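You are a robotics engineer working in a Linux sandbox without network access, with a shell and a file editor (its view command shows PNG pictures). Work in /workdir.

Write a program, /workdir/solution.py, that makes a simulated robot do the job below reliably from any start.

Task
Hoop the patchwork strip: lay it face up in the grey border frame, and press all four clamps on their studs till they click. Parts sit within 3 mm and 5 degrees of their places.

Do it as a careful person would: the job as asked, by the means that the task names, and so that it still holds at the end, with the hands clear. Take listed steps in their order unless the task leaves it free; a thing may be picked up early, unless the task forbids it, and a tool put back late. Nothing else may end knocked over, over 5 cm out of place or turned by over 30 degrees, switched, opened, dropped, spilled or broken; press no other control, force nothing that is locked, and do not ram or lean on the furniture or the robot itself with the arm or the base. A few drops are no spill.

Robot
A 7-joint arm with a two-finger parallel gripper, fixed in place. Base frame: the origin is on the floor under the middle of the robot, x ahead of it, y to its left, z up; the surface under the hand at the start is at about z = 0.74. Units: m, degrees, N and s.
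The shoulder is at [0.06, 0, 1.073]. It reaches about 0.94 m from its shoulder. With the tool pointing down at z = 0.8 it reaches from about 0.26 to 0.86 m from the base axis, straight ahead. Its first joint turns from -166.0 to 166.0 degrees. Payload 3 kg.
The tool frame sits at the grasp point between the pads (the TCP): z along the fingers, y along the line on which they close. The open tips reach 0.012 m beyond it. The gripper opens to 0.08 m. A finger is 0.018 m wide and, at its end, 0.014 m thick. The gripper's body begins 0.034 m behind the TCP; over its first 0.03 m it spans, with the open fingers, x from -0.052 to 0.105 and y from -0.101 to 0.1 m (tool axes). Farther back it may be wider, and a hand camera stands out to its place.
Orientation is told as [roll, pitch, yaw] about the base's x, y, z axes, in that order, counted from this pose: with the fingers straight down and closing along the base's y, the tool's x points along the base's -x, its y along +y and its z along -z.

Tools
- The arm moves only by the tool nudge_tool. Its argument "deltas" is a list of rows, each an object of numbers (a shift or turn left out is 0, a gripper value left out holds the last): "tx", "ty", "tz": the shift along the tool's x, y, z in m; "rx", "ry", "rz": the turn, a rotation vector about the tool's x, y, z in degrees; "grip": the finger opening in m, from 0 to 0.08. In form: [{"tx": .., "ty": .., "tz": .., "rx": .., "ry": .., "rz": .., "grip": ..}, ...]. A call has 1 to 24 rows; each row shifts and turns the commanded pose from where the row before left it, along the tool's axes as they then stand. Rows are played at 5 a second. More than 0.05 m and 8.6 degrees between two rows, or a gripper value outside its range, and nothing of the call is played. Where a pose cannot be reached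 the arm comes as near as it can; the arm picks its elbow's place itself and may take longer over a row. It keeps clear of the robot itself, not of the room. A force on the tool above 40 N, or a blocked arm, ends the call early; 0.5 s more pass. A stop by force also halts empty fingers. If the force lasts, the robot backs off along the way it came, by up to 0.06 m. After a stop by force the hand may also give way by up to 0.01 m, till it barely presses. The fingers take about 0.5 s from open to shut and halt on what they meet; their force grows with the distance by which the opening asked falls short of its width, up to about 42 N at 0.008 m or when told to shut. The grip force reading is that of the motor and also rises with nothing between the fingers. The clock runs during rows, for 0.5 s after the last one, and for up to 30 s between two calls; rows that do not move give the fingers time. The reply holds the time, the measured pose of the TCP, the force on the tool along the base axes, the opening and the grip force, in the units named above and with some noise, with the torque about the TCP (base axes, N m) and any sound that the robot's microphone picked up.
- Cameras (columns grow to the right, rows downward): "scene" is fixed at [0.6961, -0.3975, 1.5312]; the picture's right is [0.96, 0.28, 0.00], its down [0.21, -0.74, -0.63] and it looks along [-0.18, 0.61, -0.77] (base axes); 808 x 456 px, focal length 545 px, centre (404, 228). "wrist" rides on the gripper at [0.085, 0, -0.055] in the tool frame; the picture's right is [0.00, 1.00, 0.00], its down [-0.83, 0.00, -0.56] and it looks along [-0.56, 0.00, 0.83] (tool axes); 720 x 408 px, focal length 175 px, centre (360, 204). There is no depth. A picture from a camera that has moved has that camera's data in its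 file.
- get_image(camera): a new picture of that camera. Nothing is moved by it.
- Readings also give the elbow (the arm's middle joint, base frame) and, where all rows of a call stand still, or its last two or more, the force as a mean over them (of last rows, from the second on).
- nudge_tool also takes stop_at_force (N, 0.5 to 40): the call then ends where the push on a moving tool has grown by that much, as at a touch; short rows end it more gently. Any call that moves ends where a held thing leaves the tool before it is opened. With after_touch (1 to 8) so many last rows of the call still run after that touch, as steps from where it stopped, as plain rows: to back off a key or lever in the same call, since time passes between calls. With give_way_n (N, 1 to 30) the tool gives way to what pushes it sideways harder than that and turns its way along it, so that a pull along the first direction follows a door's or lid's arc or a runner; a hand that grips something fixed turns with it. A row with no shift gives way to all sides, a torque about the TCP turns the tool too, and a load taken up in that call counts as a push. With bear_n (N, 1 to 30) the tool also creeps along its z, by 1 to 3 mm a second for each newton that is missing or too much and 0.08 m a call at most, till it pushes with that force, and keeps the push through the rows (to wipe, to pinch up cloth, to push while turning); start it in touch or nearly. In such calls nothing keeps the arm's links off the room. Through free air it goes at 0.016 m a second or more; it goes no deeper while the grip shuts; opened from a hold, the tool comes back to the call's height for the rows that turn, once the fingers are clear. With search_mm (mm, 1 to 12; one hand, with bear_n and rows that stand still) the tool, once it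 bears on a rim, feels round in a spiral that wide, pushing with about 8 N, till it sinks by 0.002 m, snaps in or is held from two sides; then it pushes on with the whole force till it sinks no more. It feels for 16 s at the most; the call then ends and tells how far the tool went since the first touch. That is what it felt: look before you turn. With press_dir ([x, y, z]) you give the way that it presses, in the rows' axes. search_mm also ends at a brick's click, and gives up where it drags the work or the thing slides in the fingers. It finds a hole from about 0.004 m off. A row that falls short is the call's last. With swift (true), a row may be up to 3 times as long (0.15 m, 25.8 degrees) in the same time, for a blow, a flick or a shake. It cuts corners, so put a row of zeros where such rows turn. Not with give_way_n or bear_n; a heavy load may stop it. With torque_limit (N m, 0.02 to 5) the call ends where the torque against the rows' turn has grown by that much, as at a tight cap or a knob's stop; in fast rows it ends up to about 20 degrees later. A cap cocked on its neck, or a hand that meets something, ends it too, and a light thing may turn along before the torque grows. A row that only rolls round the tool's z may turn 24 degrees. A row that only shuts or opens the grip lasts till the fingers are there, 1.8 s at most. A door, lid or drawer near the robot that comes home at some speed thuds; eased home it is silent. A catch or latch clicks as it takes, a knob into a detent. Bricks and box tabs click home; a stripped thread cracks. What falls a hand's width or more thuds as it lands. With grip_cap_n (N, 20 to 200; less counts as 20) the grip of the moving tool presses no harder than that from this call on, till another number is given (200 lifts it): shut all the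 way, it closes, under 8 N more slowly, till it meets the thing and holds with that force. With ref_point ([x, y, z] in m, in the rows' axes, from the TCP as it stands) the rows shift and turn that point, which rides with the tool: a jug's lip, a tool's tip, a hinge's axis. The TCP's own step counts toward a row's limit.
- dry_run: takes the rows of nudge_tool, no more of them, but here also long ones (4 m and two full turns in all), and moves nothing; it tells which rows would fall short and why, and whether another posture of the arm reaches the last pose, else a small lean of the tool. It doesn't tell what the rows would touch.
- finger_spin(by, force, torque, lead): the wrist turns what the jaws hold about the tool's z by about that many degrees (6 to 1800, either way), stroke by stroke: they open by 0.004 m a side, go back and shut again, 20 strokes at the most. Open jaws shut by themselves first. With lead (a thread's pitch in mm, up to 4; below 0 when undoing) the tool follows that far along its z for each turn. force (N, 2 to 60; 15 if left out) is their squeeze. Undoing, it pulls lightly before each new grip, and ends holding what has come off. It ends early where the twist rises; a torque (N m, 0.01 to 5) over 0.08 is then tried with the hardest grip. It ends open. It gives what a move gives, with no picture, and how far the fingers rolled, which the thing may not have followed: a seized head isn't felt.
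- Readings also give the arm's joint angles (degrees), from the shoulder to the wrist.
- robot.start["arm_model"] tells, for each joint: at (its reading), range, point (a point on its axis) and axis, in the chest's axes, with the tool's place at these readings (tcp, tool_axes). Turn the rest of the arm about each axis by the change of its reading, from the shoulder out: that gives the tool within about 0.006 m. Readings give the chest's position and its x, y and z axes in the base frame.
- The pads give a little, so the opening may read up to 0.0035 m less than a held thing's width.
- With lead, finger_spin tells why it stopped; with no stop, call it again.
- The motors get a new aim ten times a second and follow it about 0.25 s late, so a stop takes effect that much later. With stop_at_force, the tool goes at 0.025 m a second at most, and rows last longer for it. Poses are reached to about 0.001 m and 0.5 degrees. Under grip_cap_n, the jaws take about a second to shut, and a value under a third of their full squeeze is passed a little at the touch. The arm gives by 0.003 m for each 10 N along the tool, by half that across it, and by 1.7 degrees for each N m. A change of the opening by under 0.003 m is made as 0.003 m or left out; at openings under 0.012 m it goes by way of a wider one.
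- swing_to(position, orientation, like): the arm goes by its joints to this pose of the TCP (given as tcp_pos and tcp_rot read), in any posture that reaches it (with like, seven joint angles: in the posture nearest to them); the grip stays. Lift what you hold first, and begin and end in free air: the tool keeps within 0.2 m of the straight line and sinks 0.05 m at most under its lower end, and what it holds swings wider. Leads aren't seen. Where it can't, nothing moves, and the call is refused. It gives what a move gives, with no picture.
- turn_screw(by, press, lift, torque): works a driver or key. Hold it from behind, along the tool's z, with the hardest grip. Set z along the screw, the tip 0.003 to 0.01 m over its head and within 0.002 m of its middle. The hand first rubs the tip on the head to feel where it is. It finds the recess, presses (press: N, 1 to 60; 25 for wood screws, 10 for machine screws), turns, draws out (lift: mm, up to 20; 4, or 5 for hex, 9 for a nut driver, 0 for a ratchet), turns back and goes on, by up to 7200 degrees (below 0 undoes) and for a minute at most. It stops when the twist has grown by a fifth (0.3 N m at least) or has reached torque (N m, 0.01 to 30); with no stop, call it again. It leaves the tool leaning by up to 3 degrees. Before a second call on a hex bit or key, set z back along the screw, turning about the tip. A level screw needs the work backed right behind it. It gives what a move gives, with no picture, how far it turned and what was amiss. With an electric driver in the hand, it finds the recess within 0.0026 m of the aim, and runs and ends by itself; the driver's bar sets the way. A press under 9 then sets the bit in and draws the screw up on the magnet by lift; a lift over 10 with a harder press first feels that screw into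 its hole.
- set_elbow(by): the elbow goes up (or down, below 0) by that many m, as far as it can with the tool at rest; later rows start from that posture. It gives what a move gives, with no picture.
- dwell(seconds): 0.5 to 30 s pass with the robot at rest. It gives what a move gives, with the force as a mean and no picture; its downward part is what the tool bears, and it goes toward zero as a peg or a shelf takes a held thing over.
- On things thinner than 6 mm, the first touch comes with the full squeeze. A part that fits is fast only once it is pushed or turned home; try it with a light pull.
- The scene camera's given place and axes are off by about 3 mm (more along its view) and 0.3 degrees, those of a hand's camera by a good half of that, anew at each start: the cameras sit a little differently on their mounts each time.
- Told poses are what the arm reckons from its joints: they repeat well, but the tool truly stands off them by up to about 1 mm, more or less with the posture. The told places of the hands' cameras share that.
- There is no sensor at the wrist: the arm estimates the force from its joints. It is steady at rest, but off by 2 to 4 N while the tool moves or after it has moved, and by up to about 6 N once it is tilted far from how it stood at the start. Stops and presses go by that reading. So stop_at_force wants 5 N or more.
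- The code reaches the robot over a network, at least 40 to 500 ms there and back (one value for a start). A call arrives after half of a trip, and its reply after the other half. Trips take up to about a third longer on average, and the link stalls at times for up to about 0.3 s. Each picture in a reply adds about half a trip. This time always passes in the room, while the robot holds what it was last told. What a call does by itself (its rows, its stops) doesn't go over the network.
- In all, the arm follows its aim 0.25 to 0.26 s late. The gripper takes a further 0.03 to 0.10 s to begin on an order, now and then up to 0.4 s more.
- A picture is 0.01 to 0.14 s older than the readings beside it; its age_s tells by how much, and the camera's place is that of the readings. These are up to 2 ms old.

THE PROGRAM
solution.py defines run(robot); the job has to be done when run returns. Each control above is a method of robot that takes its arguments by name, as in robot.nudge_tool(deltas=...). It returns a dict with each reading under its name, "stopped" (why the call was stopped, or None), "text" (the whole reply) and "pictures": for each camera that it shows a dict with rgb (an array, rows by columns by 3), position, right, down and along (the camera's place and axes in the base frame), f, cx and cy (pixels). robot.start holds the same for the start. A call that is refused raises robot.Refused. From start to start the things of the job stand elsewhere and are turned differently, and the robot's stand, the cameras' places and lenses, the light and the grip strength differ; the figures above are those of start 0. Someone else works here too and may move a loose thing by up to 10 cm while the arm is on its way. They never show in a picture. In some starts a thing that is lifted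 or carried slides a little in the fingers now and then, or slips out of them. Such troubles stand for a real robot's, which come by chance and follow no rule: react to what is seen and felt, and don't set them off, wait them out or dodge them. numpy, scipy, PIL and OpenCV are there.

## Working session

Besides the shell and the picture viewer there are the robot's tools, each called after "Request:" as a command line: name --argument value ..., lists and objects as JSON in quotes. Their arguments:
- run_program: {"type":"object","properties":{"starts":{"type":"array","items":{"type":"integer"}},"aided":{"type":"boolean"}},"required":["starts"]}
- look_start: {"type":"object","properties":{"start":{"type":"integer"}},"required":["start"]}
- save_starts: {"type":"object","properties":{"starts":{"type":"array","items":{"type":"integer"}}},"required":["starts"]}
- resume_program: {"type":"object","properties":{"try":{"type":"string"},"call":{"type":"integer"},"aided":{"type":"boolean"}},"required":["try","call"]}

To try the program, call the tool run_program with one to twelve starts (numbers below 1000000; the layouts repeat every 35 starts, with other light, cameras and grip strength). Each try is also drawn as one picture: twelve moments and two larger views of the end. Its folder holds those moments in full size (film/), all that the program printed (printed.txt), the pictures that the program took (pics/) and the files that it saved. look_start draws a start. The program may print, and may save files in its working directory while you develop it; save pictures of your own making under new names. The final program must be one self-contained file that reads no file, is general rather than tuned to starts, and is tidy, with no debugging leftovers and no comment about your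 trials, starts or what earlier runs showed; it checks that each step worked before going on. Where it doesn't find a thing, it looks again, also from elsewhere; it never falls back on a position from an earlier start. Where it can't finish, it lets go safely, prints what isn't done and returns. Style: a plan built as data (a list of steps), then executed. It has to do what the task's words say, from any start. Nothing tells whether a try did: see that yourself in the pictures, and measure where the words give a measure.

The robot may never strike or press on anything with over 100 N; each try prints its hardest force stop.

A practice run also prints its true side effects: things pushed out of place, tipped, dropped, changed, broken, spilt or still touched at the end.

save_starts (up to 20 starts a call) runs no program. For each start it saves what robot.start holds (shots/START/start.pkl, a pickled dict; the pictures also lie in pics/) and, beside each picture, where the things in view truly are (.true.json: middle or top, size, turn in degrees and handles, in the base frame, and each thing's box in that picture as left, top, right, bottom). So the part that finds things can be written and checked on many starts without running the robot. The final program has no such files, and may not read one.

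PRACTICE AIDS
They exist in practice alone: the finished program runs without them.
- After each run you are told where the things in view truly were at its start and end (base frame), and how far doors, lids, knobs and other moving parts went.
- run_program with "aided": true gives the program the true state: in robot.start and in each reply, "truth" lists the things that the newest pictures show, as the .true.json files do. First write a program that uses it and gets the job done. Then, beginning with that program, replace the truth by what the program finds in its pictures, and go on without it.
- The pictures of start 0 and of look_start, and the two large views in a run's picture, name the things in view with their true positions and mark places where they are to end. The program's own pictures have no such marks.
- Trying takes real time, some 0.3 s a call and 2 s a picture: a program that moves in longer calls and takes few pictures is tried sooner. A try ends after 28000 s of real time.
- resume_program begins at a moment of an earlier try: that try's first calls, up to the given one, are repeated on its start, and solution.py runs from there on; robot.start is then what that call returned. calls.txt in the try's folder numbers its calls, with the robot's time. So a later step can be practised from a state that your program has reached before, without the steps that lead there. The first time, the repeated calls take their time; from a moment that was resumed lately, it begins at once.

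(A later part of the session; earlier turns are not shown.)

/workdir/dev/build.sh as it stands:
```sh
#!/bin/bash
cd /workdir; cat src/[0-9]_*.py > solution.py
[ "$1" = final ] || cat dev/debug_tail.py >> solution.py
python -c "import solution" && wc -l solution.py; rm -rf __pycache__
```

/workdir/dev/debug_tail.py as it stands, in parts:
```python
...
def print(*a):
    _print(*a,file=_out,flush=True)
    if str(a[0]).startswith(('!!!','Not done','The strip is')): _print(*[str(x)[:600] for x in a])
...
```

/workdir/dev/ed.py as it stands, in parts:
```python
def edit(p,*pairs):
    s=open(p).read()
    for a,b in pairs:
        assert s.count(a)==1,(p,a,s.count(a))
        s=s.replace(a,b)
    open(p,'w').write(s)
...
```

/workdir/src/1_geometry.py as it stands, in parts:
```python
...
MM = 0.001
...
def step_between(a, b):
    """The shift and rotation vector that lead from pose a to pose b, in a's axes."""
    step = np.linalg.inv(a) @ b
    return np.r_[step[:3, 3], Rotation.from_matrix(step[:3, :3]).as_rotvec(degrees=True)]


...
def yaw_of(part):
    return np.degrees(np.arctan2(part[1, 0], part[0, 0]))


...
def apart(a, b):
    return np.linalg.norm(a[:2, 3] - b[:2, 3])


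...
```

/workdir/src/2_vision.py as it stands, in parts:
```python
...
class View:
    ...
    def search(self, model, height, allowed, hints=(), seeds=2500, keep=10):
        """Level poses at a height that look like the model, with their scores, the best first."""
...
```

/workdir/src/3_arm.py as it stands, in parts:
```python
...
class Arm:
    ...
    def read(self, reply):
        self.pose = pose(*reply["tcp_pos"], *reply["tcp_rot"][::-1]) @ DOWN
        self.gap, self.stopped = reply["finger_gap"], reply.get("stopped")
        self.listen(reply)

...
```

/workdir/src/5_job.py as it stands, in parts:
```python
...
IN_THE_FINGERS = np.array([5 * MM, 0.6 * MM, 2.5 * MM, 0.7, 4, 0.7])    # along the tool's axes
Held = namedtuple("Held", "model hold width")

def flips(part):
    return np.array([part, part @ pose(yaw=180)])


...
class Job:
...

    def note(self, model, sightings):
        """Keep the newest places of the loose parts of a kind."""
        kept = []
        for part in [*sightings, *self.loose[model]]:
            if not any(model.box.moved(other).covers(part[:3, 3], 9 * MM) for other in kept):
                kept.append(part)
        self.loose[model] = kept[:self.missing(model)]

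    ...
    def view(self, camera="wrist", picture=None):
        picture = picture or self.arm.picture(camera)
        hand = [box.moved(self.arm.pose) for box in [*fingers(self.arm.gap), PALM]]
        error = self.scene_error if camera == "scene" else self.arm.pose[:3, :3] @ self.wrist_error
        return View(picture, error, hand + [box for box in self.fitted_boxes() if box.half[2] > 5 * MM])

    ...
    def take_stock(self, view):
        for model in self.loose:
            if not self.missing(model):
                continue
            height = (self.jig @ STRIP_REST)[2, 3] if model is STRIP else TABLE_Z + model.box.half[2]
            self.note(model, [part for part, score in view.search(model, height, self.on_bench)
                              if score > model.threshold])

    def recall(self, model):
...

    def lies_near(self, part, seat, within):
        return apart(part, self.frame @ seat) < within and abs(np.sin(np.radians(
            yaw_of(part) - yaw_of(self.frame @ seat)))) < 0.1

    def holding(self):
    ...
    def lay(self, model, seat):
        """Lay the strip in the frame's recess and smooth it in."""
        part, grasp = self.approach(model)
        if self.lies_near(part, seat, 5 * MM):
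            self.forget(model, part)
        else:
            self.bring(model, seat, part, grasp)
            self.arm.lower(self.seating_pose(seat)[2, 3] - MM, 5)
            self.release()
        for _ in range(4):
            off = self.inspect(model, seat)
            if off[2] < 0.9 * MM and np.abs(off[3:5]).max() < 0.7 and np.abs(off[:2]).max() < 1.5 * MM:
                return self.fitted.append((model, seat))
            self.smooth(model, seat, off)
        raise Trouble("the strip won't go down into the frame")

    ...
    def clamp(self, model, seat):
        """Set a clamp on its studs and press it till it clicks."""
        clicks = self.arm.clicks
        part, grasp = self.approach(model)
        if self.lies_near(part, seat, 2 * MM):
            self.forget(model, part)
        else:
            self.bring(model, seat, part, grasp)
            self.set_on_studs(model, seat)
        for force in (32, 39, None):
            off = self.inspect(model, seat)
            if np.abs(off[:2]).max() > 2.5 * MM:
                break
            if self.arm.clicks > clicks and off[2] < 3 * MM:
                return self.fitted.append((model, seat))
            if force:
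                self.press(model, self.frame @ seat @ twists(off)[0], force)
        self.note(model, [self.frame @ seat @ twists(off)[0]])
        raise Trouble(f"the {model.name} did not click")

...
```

```bash
cd /workdir && n=$(grep -n '!!!!!' runs/012_start22/log.txt | head -1 | cut -d: -f1); sed -n "$((n-28)),$((n+60))p" runs/012_start22/log.txt | cut -c1-210; head -14 runs/012_start22/log.txt | cut -c1-220
```

```text
164.0 press/rise/move/follow n5  [0.6124, 0.0744, 0.8095] [-0.1, -0.1, 0.7] e[-0.0, 0.3, 0.1]/0.2 F[-0.9, 0.0, 0.5] g0.0/23.7 
165.3 inspect/travel/move/follow n3  [0.6117, 0.0745, 0.83] [-0.1, -0.1, -0.3] e[-0.3, 0.1, -0.0]/0.2 F[-1.2, -0.2, -1.5] g0.0/24.1 
   pic22 clamp/inspect short clamp (613.1,73.8,764.6) y0.8 t0.4 sup 0.98 moved [1.1, -0.6, -0.4, 0.3, -0.3, 1.0]
   pic22 clamp/inspect/measure_frame frame (612.5,-12.8,757.9) y-90.2 t0.1 sup 0.95 moved [-0.7, -0.1, -0.1, 0.0, 0.1, -0.0]
   INSPECT short clamp [0.24, -0.48, -0.27, 0.31, -0.25, 1.01]
===== press on the right short clamp
   grasp c0.0 room-3.5 off0 z3.0 lean0 sl0 w22/34 stretch 0.483
169.8 approach/travel/move/follow n6  [0.6156, -0.048, 0.8101] [0.0, 0.1, 2.6] e[-0.5, -0.1, 0.1]/0.4 F[0.7, 0.8, 1.4] g0.0/24.1 
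171.1 clamp/approach/grip n2 [200] [0.6157, -0.0479, 0.8101] [0.0, 0.1, 3.1] e[-0.4, -0.0, 0.1]/0.1 F[1.1, 0.7, 0.7] g0.034/0.0 
   pic23 search short clamp 0.87(738.9,173.5,747.0) y-131.6 t0.0 0.71(739.5,158.9,747.0) y135.3 t0.0 0.62(608.1,-63.1,747.0) y36.1 t0.0
   pic23 search short clamp 0.62(607.9,-63.2,747.0) y36.0 t0.0 0.56(625.1,-63.3,747.0) y143.7 t0.0 0.53(614.4,-53.9,747.0) y121.9 t0.0
   pic23 search short clamp 0.62(608.6,-56.4,747.0) y-0.1 t0.0 0.56(625.0,-63.2,747.0) y-34.6 t0.0
   pic23 search short clamp 0.58(598.8,-63.0,757.0) y36.3 t0.0 0.53(615.7,-65.1,757.0) y133.1 t0.0
   pic23 search short clamp 0.57(586.1,-58.8,767.0) y-163.6 t0.0 0.47(606.4,-64.2,767.0) y-46.9 t0.0
   pic23 approach/measure/examine/judged short clamp (632.7,-58.3,739.2) y-7.1 t42.8 sup 0.36 moved [1.5, -1.8, 9.5, 2.3, 22.5, -0.8]
   pic23 approach/measure/examine/judged short clamp (636.7,-58.4,724.6) y-41.7 t15.7 sup 0.40 moved [-0.4, 0.6, 1.2, -2.3, -2.6, -0.6]
   pic23 approach/measure/examine/judged short clamp (637.7,-58.3,723.3) y-42.0 t15.9 sup 0.36 moved [-1.5, 0.3, 0.6, 3.0, -2.6, -1.1]
   pic23 approach/measure/examine/judged short clamp (637.2,-58.7,733.8) y135.6 t50.7 sup 0.64 moved [1.4, 0.5, 6.3, 26.3, -2.2, -0.7]
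   pic23 approach/measure/examine/judged short clamp (641.6,-61.5,730.6) y133.1 t49.4 sup 0.52 moved [-1.0, 0.4, 6.6, 28.0, -2.4, -0.1]
   pic23 search short clamp 0.62(608.2,-63.1,747.0) y36.2 t0.0 0.59(608.8,33.6,747.0) y177.8 t0.0 0.56(625.1,-63.3,747.0) y-34.9 t0.0
   pic23 search short clamp 0.62(607.9,-63.2,747.0) y-143.9 t0.0 0.57(614.2,31.0,747.0) y-126.4 t0.0 0.55(622.6,-64.7,747.0) y136.9 t0.0
   pic23 search short clamp 0.59(598.7,-62.0,757.0) y-145.9 t0.0 0.54(599.1,24.7,757.0) y-2.3 t0.0 0.53(615.6,-65.1,757.0) y133.1 t0.0
   pic23 search short clamp 0.56(589.4,-60.2,767.0) y-146.4 t0.0 0.51(589.5,24.9,767.0) y-34.6 t0.0 0.47(607.8,-65.3,767.0) y-43.8 t0.0
   pic23 approach/measure/examine/judged short clamp (619.4,35.3,744.3) y-129.0 t15.7 sup 0.40 moved [0.5, 1.1, 1.5, -1.5, 7.7, 0.0]
   pic23 approach/measure/examine/judged short clamp (612.7,33.0,757.4) y-134.6 t40.0 sup 0.40 moved [-0.2, -0.6, 5.8, 4.6, -17.4, -0.4]
   pic23 approach/measure/examine/judged short clamp (616.0,34.9,747.9) y-131.6 t18.9 sup 0.34 moved [0.5, 0.8, -0.3, -1.1, 1.9, 1.5]
   pic23 approach/measure/examine/judged short clamp (611.4,-57.4,749.1) y-144.2 t12.6 sup 0.22 moved [-5.8, -2.9, 1.8, 2.1, -3.9, -1.1]
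   pic23 approach/measure/examine/judged short clamp (618.7,37.6,742.2) y-0.7 t1.8 sup 0.28 moved [3.5, -1.2, 1.2, 3.8, -6.3, 0.6]
!!!!! 171.1 the short clamp is not where it was
press on the right short clamp: the short clamp is not where it was
   grasp c0.0 room6.0 off0 z3.0 lean0 sl0 w22/34 stretch 0.623
175.6 approach/travel/move/follow n9  [0.7393, 0.1729, 0.81] [0.1, 0.2, 48.2] e[0.4, -0.6, 0.0]/0.3 F[0.8, -0.9, 0.7] g0.034/0.1 
   pic24 search short clamp 0.75(732.7,232.3,747.0) y152.9 t0.0 0.70(723.8,233.7,747.0) y-102.4 t0.0
   pic24 search short clamp 
   pic24 search short clamp 
   pic24 search short clamp 
   pic24 search short clamp 0.63(726.4,212.0,767.0) y170.6 t0.0
   pic24 approach/measure/examine/judged short clamp (732.2,231.5,748.9) y164.5 t7.4 sup 0.33 moved [-0.1, -0.7, 0.8, 0.2, 2.4, 0.9]
   pic24 approach/measure/examine/judged short clamp (734.5,242.7,739.4) y166.8 t7.3 sup 0.33 moved [0.0, -0.8, 0.7, 1.0, 1.5, 0.8]
   pic24 approach/measure/examine/judged short clamp (731.7,229.7,750.8) y166.3 t5.7 sup 0.34 moved [0.4, -1.1, 1.2, 0.5, 1.6, 0.6]
   pic24 search short clamp 0.75(733.8,232.2,747.0) y-34.1 t0.0 0.71(724.9,240.1,747.0) y75.4 t0.0
   pic24 approach/measure/examine/judged short clamp (735.4,234.7,747.1) y-36.4 t0.1 sup 0.27 moved [-0.1, 2.9, 0.1, -0.0, 0.0, -2.3]
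   pic24 approach/measure/examine/judged short clamp (723.1,238.2,746.9) y75.2 t0.0 sup 0.25 moved [-2.3, 1.2, -0.1, 0.0, -0.0, -0.2]
   pic24 search short clamp 0.75(733.1,233.4,747.0) y-37.1 t0.0 0.70(723.8,233.6,747.0) y77.8 t0.0
   pic24 search short clamp 0.70(729.3,221.9,757.0) y163.9 t0.0
   pic24 search short clamp 0.64(722.0,218.1,767.0) y-128.3 t0.0 0.56(719.7,204.0,767.0) y119.2 t0.0
   pic24 approach/measure/examine/judged short clamp (719.8,224.5,758.5) y-126.2 t38.2 sup 0.35 moved [0.1, -0.1, 0.3, -3.7, -2.0, -0.8]
   pic24 approach/measure/examine/judged short clamp (726.2,228.8,757.4) y-120.6 t35.1 sup 0.57 moved [-2.6, 1.8, 4.2, -0.8, -8.0, 0.0]
   pic24 approach/measure/examine/judged short clamp (723.4,237.5,749.2) y78.1 t29.3 sup 0.38 moved [0.9, 0.7, 3.5, -0.9, 13.3, 0.6]
   pic24 approach/measure/examine/judged short clamp (724.1,238.2,748.5) y80.4 t25.7 sup 0.30 moved [1.0, 0.4, 3.3, 0.8, 9.6, 2.7]
   pic24 approach/measure/examine/judged short clamp (725.3,230.7,755.4) y-118.3 t29.1 sup 0.55 moved [-1.4, 0.4, 3.7, 0.0, -11.2, -1.7]
!!!!! 175.6 the short clamp is not where it was
press on the right short clamp: the short clamp is not where it was
   grasp c0.0 room6.0 off0 z3.0 lean0 sl0 w22/34 stretch 0.633
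180.4 approach/travel/move/follow n12  [0.7336, 0.2319, 0.8107] [0.1, -0.2, -27.2] e[0.9, -0.4, 0.7]/0.3 F[-0.3, 1.2, -0.3] g0.034/0.2 
   pic25 search short clamp 0.92(736.0,245.5,747.0) y-147.5 t0.0 0.54(722.2,247.7,747.0) y121.4 t0.0
   pic25 search short clamp 0.92(736.0,245.4,747.0) y-147.6 t0.0 0.56(721.8,243.9,747.0) y133.8 t0.0
   pic25 approach/measure/examine/judged short clamp (736.4,246.2,746.7) y-147.7 t0.1 sup 0.98 moved [-0.7, -0.4, -0.3, 0.0, -0.1, -0.1]
   grasp c0.0 room5.7 off0 z3.0 lean0 sl0 w22/34 stretch 0.642
183.7 approach/travel/move/follow n10  [0.7364, 0.246, 0.8098] [-0.1, -0.1, 32.2] e[0.0, -0.2, 0.1]/0.2 F[0.3, 0.0, -1.2] g0.034/0.0 
188.8 bring/pick/lower/follow n22 [8] [0.7369, 0.2457, 0.7556] [-0.1, -0.1, 32.1] e[0.5, -0.5, 0.9]/0.3 F[0.0, -0.4, 2.1] g0.034/0.1 
190.0 clamp/bring/pick/grip n2 [200] [0.7369, 0.2457, 0.7557] [-0.2, -0.1, 32.1] e[0.5, -0.5, 1.0]/0.3 F[0.2, -0.4, 2.4] g0.021/42.0 
191.9 pick/rise/move/follow n6  [0.7365, 0.246, 0.7946] [-0.1, -0.1, 32.1] e[0.1, -0.2, 0.5]/0.3 F[1.3, -0.3, -0.9] g0.021/42.1 
   pic26 clamp/bring/pick/measure_held short clamp (736.5,245.9,785.5) y-147.8 t0.3 sup 0.96 moved [-0.1, 0.1, -0.1, -0.0, 0.4, 0.1]
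195.4 line_up/travel/move/follow n12  [0.6121, -0.0997, 0.7945] [0.0, 0.3, -0.6] e[-0.2, -0.0, 0.4]/0.3 F[-1.6, -0.1, 0.3] g0.021/41.6 
   pic27 clamp/bring/line_up/measure_held short clamp (612.5,-99.9,785.4) y179.1 t0.1 sup 0.94 moved [-0.6, 0.1, -0.0, -0.1, 0.1, -0.3]
   pic27 clamp/bring/line_up/measure_frame frame (612.9,-12.7,758.1) y-90.3 t0.0 sup 0.88 moved [-0.8, 0.3, 0.1, 0.0, 0.0, -0.1]
197.2 bring/line_up/move/follow n4  [0.612, -0.0993, 0.7864] [0.0, 0.2, -0.1] e[-0.1, 0.2, 0.2]/0.2 F[-0.5, -1.3, 1.0] g0.021/42.2 
201.3 clamp/set_on_studs/lower/follow n21 [16] [0.6125, -0.0994, 0.7749] [-0.1, 0.0, -0.1] e[0.4, 0.1, 12.7]/0.4 F[-0.9, -1.4, 3.0] g0.021/41.4 TOUCH17
203.9 set_on_studs/press/lower/follow n22 [28] [0.6127, -0.0994, 0.774] [-0.1, 0.1, 0.0] e[0.6, 0.1, 27.7]/0.3 F[0.0, -0.3, 1.7] g0.021/41.8 heard: snap | TOUCH10
205.2 clamp/set_on_studs/release/grip n2 [200] [0.6119, -0.099, 0.7739] [-0.1, 0.2, 0.0] e[-0.2, 0.5, -0.1]/0.2 F[0.3, -0.5, 1.3] g0.03/0.0 
207.3 release/rise/move/follow n7  [0.6118, -0.0988, 0.8187] [-0.1, 0.2, 0.0] e[-0.3, 0.7, -0.3]/0.2 F[0.0, 1.4, 0.5] g0.03/0.0 
208.6 inspect/travel/move/follow n3  [0.6116, -0.0991, 0.8298] [-0.1, 0.1, -0.6] e[-0.9, 0.6, -0.3]/0.4 F[-0.4, 2.5, -0.6] g0.03/0.0 
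   pic28 clamp/inspect short clamp (612.7,-99.6,764.3) y-0.0 t1.1 sup 0.99 moved [0.2, 0.1, -0.8, 0.1, -1.1, 0.2]
   pic28 clamp/inspect/measure_frame frame (612.9,-13.2,758.2) y-90.5 t0.0 sup 1.00 moved [-0.2, 0.4, 0.2, 0.0, 0.0, -0.3]
   INSPECT short clamp [0.55, 0.66, -0.9, 0.15, -1.06, 0.46]
===== see that all clamps hold
===== take the hand away
212.1 withdraw/rise/move/follow n12  [0.6115, -0.0992, 0.9298] [-0.1, 0.1, -0.6] e[-0.8, 0.5, -0.3]/0.4 F[-0.3, -0.6, 0.2] g0.03/0.0 
!!! clicks 4 pops 0 searches 0 smooth 0 aside 1 drag 0 tip-press 1
The strip is hooped.
===== find the frame
   pic0 search strip 0.93(756.6,-16.9,766.5) y-90.0 t0.0
   pic0 search frame 0.89(614.6,-16.4,758.0) y-90.1 t0.0
   pic0 search strip 0.93(756.8,-16.7,766.5) y89.6 t0.0
   pic0 search long clamp 0.89(518.3,-239.8,747.0) y-2.6 t0.0 0.81(915.9,70.8,747.0) y-67.0 t0.0
   pic0 search short clamp 0.93(749.2,-191.2,747.0) y42.8 t0.0 0.91(765.8,187.1,747.0) y28.0 t0.0 0.53(757.9,33.8,747.0) y-0.3 t0.0
4.0 find_jig/travel/move/follow n9  [0.6142, -0.0162, 0.8377] [0.0, 0.0, 0.0] e[-0.4, 0.2, -0.3]/0.1 F[-0.4, -0.8, 0.9] g0.08/0.1 
   pic2 find_jig frame (613.3,-13.1,758.8) y-90.2 t0.1 sup 0.94 moved [0.6, -1.5, 0.8, -0.0, -0.1, -0.8]
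7.9 find_jig/travel/move/follow n14  [0.6127, -0.0127, 0.8376] [-0.1, 0.2, 89.8] e[-0.6, 0.4, -0.4]/0.2 F[-1.4, 0.6, 1.4] g0.08/0.1 
   pic3 find_jig frame (612.2,-12.7,759.0) y-90.2 t0.2 sup 0.77 moved [-0.4, 0.4, 1.0, -0.2, 0.2, -0.1]
   errors [ 0.8 -0.4  0.9] [-2.1  3.   0. ]
===== lay the strip in the frame
   grasp c0.0 room6.0 off0 z-1.5 lean0 sl0 w55/67 stretch 0.613
10.3 approach/travel/move/follow n6  [0.7542, -0.0138, 0.83] [-0.1, 0.2, 89.8] e[-0.5, -0.1, -0.5]/0.3 F[0.1, -0.7, -0.2] g0.08/0.0 
```

```bash
cd /workdir && grep -n "set_aside/release\|measure_held\|grasp c\|=====" runs/012_start34/log.txt | cut -c1-200; cat dev/ov.py dev/lib.py dev/ed.py
```

```text
1:===== find the frame
12:===== lay the strip in the frame
13:   grasp c0.0 room6.0 off0 z-1.5 lean0 sl0 w55/67 stretch 0.670
21:   grasp c0.0 room6.0 off0 z-1.5 lean0 sl0 w55/67 stretch 0.668
26:   pic5 lay/bring/pick/measure_held strip (750.8,287.6,779.6) y-89.9 t0.0 sup 1.00 moved [0.1, -0.7, -0.0, -0.1, 0.0, -0.0]
28:   pic6 lay/bring/line_up/measure_held strip (611.7,287.1,780.1) y-89.9 t0.0 sup 1.00 moved [-0.1, -0.4, 0.2, -0.1, -0.0, -0.0]
38:===== press on the far long clamp
39:   grasp c2.8 room3.5 off-14 z3.0 lean0 sl0 w22/29 stretch 0.528
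47:   grasp c3.5 room5.7 off-28 z3.0 lean0 sl0 w22/34 stretch 0.533
53:   pic9 clamp/bring/pick/measure_held long clamp (510.8,392.1,785.3) y-72.7 t0.1 sup 0.98 moved [0.3, -0.0, 0.4, 0.0, -0.2, 0.6]
56:64.2 bring/set_aside/release/grip n2 [200] [0.4927, 0.4348, 0.7553] [-0.1, -0.2, 89.6] e[0.4, -0.2, 0.0]/0.2 F[-0.2, -1.1, 1.3] g0.0302/0.0 
59:   grasp c0.0 room6.0 off0 z3.0 lean0 sl0 w22/34 stretch 0.518
66:   grasp c0.0 room5.7 off0 z3.0 lean0 sl0 w22/34 stretch 0.518
71:   pic11 clamp/bring/pick/measure_held long clamp (492.2,407.8,785.3) y-90.0 t0.3 sup 0.99 moved [-0.3, -0.4, 0.3, 0.0, 0.3, -0.1]
74:   pic12 clamp/bring/line_up/measure_held long clamp (647.2,288.4,785.6) y-90.0 t0.8 sup 0.92 moved [0.3, -0.3, 0.4, -0.0, 0.7, -0.2]
85:===== press on the near long clamp
86:   grasp c0.0 room6.0 off0 z3.0 lean0 sl0 w22/34 stretch 0.347
94:   grasp c0.0 room5.6 off0 z3.0 lean0 sl0 w22/34 stretch 0.346
99:   pic15 clamp/bring/pick/measure_held long clamp (391.7,249.5,784.9) y-46.9 t0.4 sup 0.92 moved [0.6, -0.1, 0.0, -0.1, -0.3, -0.2]
101:   pic16 clamp/bring/line_up/measure_held long clamp (577.6,289.3,785.9) y-89.9 t1.5 sup 1.00 moved [-0.1, -0.4, 0.8, 0.1, 1.3, -0.3]
111:===== press on the left short clamp
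112:   grasp c5.0 room4.1 off0 z7.3 lean0 sl6 w42/54 stretch 0.706
118:   grasp c5.0 room3.9 off0 z7.3 lean0 sl6 w42/54 stretch 0.707
123:   pic19 clamp/bring/pick/measure_held short clamp (817.3,195.2,785.9) y-61.1 t2.9 sup 0.86 moved [-0.4, 1.4, -1.0, -0.4, -3.0, 2.1]
126:160.4 bring/set_aside/release/grip n2 [200] [0.7333, 0.0866, 0.7598] [2.7, -0.8, 43.2] e[0.8, 0.0, 0.0]/0.4 F[-0.1, 0.7, 1.0] g0.0498/0.0 
128:   grasp c0.0 room6.0 off0 z3.0 lean0 sl0 w22/34 stretch 0.600
134:   grasp c0.0 room5.9 off0 z3.0 lean0 sl0 w22/34 stretch 0.600
139:   pic21 clamp/bring/pick/measure_held short clamp (732.7,87.7,784.5) y-46.8 t0.3 sup 1.00 moved [0.5, -0.2, -0.6, -0.1, 0.3, 0.1]
142:   pic22 clamp/bring/line_up/measure_held short clamp (612.1,375.8,784.9) y-0.2 t0.7 sup 0.98 moved [-0.1, 0.2, 0.4, -0.1, -0.3, -0.2]
153:===== press on the right short clamp
154:   grasp c5.0 room6.0 off0 z6.1 lean-20 sl0 w42/54 stretch 0.708
162:   grasp c7.0 room5.7 off0 z7.5 lean30 sl-0 w42/54 stretch 0.705
169:   grasp c7.0 room5.7 off0 z7.5 lean30 sl-0 w42/54 stretch 0.706
174:   pic26 clamp/bring/pick/measure_held short clamp (709.0,566.8,784.7) y107.2 t0.3 sup 0.98 moved [0.3, -0.5, -0.1, -0.4, 0.0, -0.1]
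178:239.6 bring/set_aside/release/grip n2 [200] [0.6072, 0.4877, 0.758] [-0.2, 30.1, -179.8] e[0.8, 0.4, -0.1]/0.2 F[-2.1, -1.7, 0.4] g0.0496/0.1 
180:   grasp c0.0 room6.0 off0 z3.0 lean0 sl0 w22/34 stretch 0.658
186:   grasp c0.0 room5.9 off0 z3.0 lean0 sl0 w22/34 stretch 0.658
191:   pic28 clamp/bring/pick/measure_held short clamp (611.5,489.3,784.1) y89.8 t0.7 sup 1.00 moved [1.4, 0.7, -0.3, 0.1, -0.7, -0.1]
194:   pic29 clamp/bring/line_up/measure_held short clamp (612.1,201.7,785.3) y0.1 t0.2 sup 0.98 moved [-1.1, 0.6, 0.1, 0.1, 0.5, -0.1]
205:===== see that all clamps hold
206:===== take the hand away
exec(open('/workdir/dev/lib.py').read())
MODELS={'frame':JIG,'strip':STRIP,'long clamp':LONG,'short clamp':SHORT}
def getview(run,n):
    e=pickle.load(open('/workdir/runs/'+run.replace('.','_start')+'/views.pkl','rb'))[n]
    return e,View(e['pic'],e['correction'],[Box(*b) for b in e['blockers']])
if __name__=='__main__':
    ims=[]
    for a in sys.argv[1:]:
        q=a.split(':'); e,v=getview(q[0],int(q[1]))
        if len(q)>2 and q[2]=='all':
            ims.append(overlay(e['pic'],v,[(MODELS[f[0]],f[3]) for f in e['fits']],2,crop=False))
        else:
            f=e['fits'][int(q[2]) if len(q)>2 else 0]; ims.append(overlay(e['pic'],v,[(MODELS[f[0]],f[3])],8))
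    montage(ims,*((2,800) if 'all' in sys.argv[1] else (4,420)))
import sys,time,pickle,glob; sys.path.insert(0,'/workdir/dev')
for f in sorted(glob.glob('/workdir/src/[0-9]_*.py')): exec(compile(open(f).read(),f,'exec'))
np.set_printoptions(precision=3,suppress=True,linewidth=200)
def tool(l): return pose(*l['tcp_pos'],*l['tcp_rot'][::-1])@np.diag([-1.,1,-1,1])
def desc(T): return f'({T[0,3]*1e3:.1f},{T[1,3]*1e3:.1f},{T[2,3]*1e3:.1f}) yaw {yaw_of(T):.2f} tilt {tilt_of(T):.2f}'
def overlay(pic,v,items,k=3,crop=None):
    im=cv2.resize(pic['rgb'][...,::-1].copy(),None,fx=k,fy=k,interpolation=cv2.INTER_CUBIC)
    m=cv2.resize(v.clear,None,fx=k,fy=k,interpolation=cv2.INTER_NEAREST)==0
    im[m]=im[m]*0.6+np.array([60,0,60])*0.4
    allp=[]
    for model,T in items:
        pts,n,f,h=v.edge_pixels(model,T,2)
        px=v.pixels(placed(T,pts)); allp.append(px)
        for p,q,hh in zip(px,f,h):
            cv2.circle(im,tuple(np.round((p+.5)*k-.5).astype(int)),1,(0,255,0) if np.linalg.norm(p-q)<.8 and hh>.05 else (0,0,255),-1)
    if crop is None and allp and len(np.vstack(allp)):
        a=np.vstack(allp); lo=np.maximum(a.min(0)-15,0)*k; hi=(a.max(0)+15)*k
        im=im[int(lo[1]):int(hi[1]),int(lo[0]):int(hi[0])]
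    return im
def montage(ims,cols=2,w=800,path='/workdir/dev/a.png'):
    ims=[cv2.resize(i,None,fx=min(w/i.shape[1],0.7*w/i.shape[0]),fy=min(w/i.shape[1],0.7*w/i.shape[0]),interpolation=cv2.INTER_AREA) for i in ims]
    rows=[]
    for i in range(0,len(ims),cols):
        h=max(a.shape[0] for a in ims[i:i+cols]); r=np.zeros((h,w*cols,3),np.uint8)
        for j,a in enumerate(ims[i:i+cols]): r[:a.shape[0],j*w:j*w+a.shape[1]]=a
        rows.append(r)
    cv2.imwrite(path,np.vstack(rows))
def edit(p,*pairs):
    s=open(p).read()
    for a,b in pairs:
        assert s.count(a)==1,(p,a,s.count(a))
        s=s.replace(a,b)
    open(p,'w').write(s)
def between(p,a,b,new):
    s=open(p).read(); i=s.index(a); j=s.index(b,i) if b else len(s)
    open(p,'w').write(s[:i]+new+s[j:])
V,A,G,J,GEO='src/2_vision.py','src/3_arm.py','src/4_grasps.py','src/5_job.py','src/1_geometry.py'
```

```bash
cd /workdir && python - <<'E'
import re,glob,numpy as np
# scores of coarse sightings that lie on the jig (false) against those elsewhere
for f in sorted(glob.glob('runs/012_*/log.txt')):
    jig=None; out=[]
    for l in open(f):
        m=re.search(r'find_jig frame \(([-\d.]+),([-\d.]+)',l)
        if m: jig=np.array(list(map(float,m.groups())))
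        if jig is not None and 'search' in l and 'clamp' in l:
            for s,x,y,z in re.findall(r'(\d\.\d\d)\(([-\d.]+),([-\d.]+),([-\d.]+)\)',l):
                d=np.array([float(x),float(y)])-jig
                if z=='747.0' and -72<d[0]<200 and abs(d[1])<125 and float(s)>.62: out.append((l.split()[0],l.split()[2],s,np.round(d).tolist()))
    print(f,out)
E
```

```text
runs/012_start1/log.txt [('pic16', 'long', '0.69', [-34.0, 8.0]), ('pic16', 'long', '0.69', [-33.0, 8.0]), ('pic20', 'long', '0.65', [-34.0, 9.0])]
runs/012_start19/log.txt [('pic21', 'short', '0.65', [-7.0, 38.0])]
runs/012_start22/log.txt [('pic18', 'short', '0.67', [4.0, -35.0])]
runs/012_start30/log.txt []
runs/012_start34/log.txt []
runs/012_start36/log.txt []
```

```bash
cd /workdir && python - <<'E'
exec(open('dev/ed.py').read())
edit(J,('''    def note(self, model, sightings):
        """Keep the newest places of the loose parts of a kind."""
        kept = []
        for part in [*sightings, *self.loose[model]]:''','''    def note(self, model, sightings, guesses=()):
        """Keep the newest places of the loose parts of a kind; guesses only fill the gaps."""
        kept = []
        for part in [*sightings, *self.loose[model], *guesses]:'''),
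('''            self.note(model, [part for part, score in view.search(model, height, self.on_bench)
                              if score > model.threshold])
''','''            found = view.search(model, height, self.on_bench)
            self.note(model, [part for part, score in found if score > model.threshold + 0.1],
                      [part for part, score in found if score > model.threshold])
'''),
('''    def lies_near(self, part, seat, within):
        return apart(part, self.frame @ seat) < within and abs(np.sin(np.radians(
            yaw_of(part) - yaw_of(self.frame @ seat)))) < 0.1
''','''    def lies_near(self, part, seat, within):
        return any((np.abs(step_between(self.frame @ seat, turned)) < within).all() for turned in flips(part))
'''),
('''        if self.lies_near(part, seat, 5 * MM):''','''        if self.lies_near(part, seat, OVER_THE_RECESS):'''),
('''        if self.lies_near(part, seat, 2 * MM):''','''        if self.lies_near(part, seat, ON_THE_STUDS):'''),
('''            if np.abs(off[:2]).max() > 2.5 * MM:
                break
            if self.arm.clicks > clicks and off[2] < 3 * MM:
''','''            if (np.abs(off) > ON_THE_STUDS).any():
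                break
            if self.arm.clicks > clicks:
'''),
('''Held = namedtuple(''','''# How far a part may be from its seat, as shifts and turns, and still count as being there.
OVER_THE_RECESS = np.array([5 * MM, 5 * MM, 6 * MM, 8, 4, 6])
IN_THE_RECESS = np.array([1.5 * MM, 1.5 * MM, 0.9 * MM, 0.7, 0.7, 2])
ON_THE_STUDS = np.array([2.5 * MM, 2.5 * MM, 3 * MM, 5, 4, 4])
Held = namedtuple('''),
('''            if off[2] < 0.9 * MM and np.abs(off[3:5]).max() < 0.7 and np.abs(off[:2]).max() < 1.5 * MM:
''','''            if off[2] < IN_THE_RECESS[2] and (np.abs(off) < IN_THE_RECESS)[[0, 1, 3, 4, 5]].all():
'''))
E
grep -h INSPECT runs/01[012]*/log.txt | python -c "
import sys,numpy as np,collections
d=collections.defaultdict(list)
for l in sys.stdin:
    n,v=l.split('INSPECT ')[1].split(' [');d[n].append(eval('['+v))
np.set_printoptions(precision=2,suppress=True,linewidth=200)
for n,v in d.items():
    v=np.array(v);print(n,len(v));print(np.percentile(v,[0,10,50,90,100],axis=0))
"; grep INSPECT runs/012*/log.txt | grep strip
```

```text
strip 54
[[-0.82 -2.01 -0.01 -3.32 -0.36 -0.19]
 [-0.16 -0.44  0.07 -0.19 -0.3  -0.04]
 [ 0.15 -0.02  0.9  -0.07 -0.11  0.04]
 [ 0.48  0.5   1.26  0.09  0.05  0.11]
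 [ 1.03  1.02  1.83  3.08  1.18  0.52]]
long clamp 25
[[-0.81 -2.27 -0.79 -1.12 -4.61 -3.44]
 [-0.38 -1.01 -0.47 -0.3  -2.6  -1.31]
 [ 0.1  -0.31 -0.18  0.31  0.05 -0.04]
 [ 0.47  0.51  2.41  1.33  0.39  0.16]
 [ 0.51  0.57  4.43  2.97  0.44  0.21]]
short clamp 26
[[-0.84 -0.57 -1.06 -0.98 -2.22 -1.31]
 [-0.76 -0.54 -0.83 -0.55 -1.45 -0.77]
 [ 0.07 -0.3   0.76  0.27 -0.34 -0.06]
 [ 0.66  0.48  2.21  0.8   0.24  1.03]
 [ 1.01  0.66  3.28  1.4   0.78  1.66]]
runs/012_start1/log.txt:   INSPECT strip [0.45, 0.78, 0.05, 0.06, -0.05, 0.01]
runs/012_start19/log.txt:   INSPECT strip [0.17, 1.02, 1.83, 3.08, -0.1, -0.19]
runs/012_start19/log.txt:   INSPECT strip [0.64, -0.08, 0.12, -0.16, 0.05, -0.12]
runs/012_start22/log.txt:   INSPECT strip [0.5, 0.18, 0.0, -0.08, 0.22, 0.07]
runs/012_start30/log.txt:   INSPECT strip [0.01, -0.01, 0.46, -0.27, -0.36, -0.0]
runs/012_start34/log.txt:   INSPECT strip [1.03, -0.22, -0.01, -0.07, -0.09, 0.04]
runs/012_start36/log.txt:   INSPECT strip [0.54, 0.13, 0.02, 0.02, 0.05, -0.03]
```

```bash
cd /workdir && python - <<'E'
exec(open('dev/ed.py').read())
edit(J,('''off[2] < IN_THE_RECESS[2] and (np.abs(off) < IN_THE_RECESS)[[0, 1, 3, 4, 5]].all():''','''(np.abs(off) < IN_THE_RECESS).all():'''))
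E
grep -h INSPECT runs/012*/log.txt | grep clamp | awk '{print $2,$6}' | sort | tr '\n' ' '; dev/build.sh
```

```text
long -0.12, long -0.22, long -0.24, long -0.24, long -0.28, long -0.45, long -0.46, long -0.48, long -0.68, long -0.79, long 0.04, long 0.3, long 3.56, long 3.83, long 4.43, short -0.03, short -0.27, short -0.31, short -0.47, short -0.47, short -0.64, short -0.73, short -0.8, short -0.87, short -0.9, short -1.06, short 0.18, short 0.51, 1214 solution.py
```

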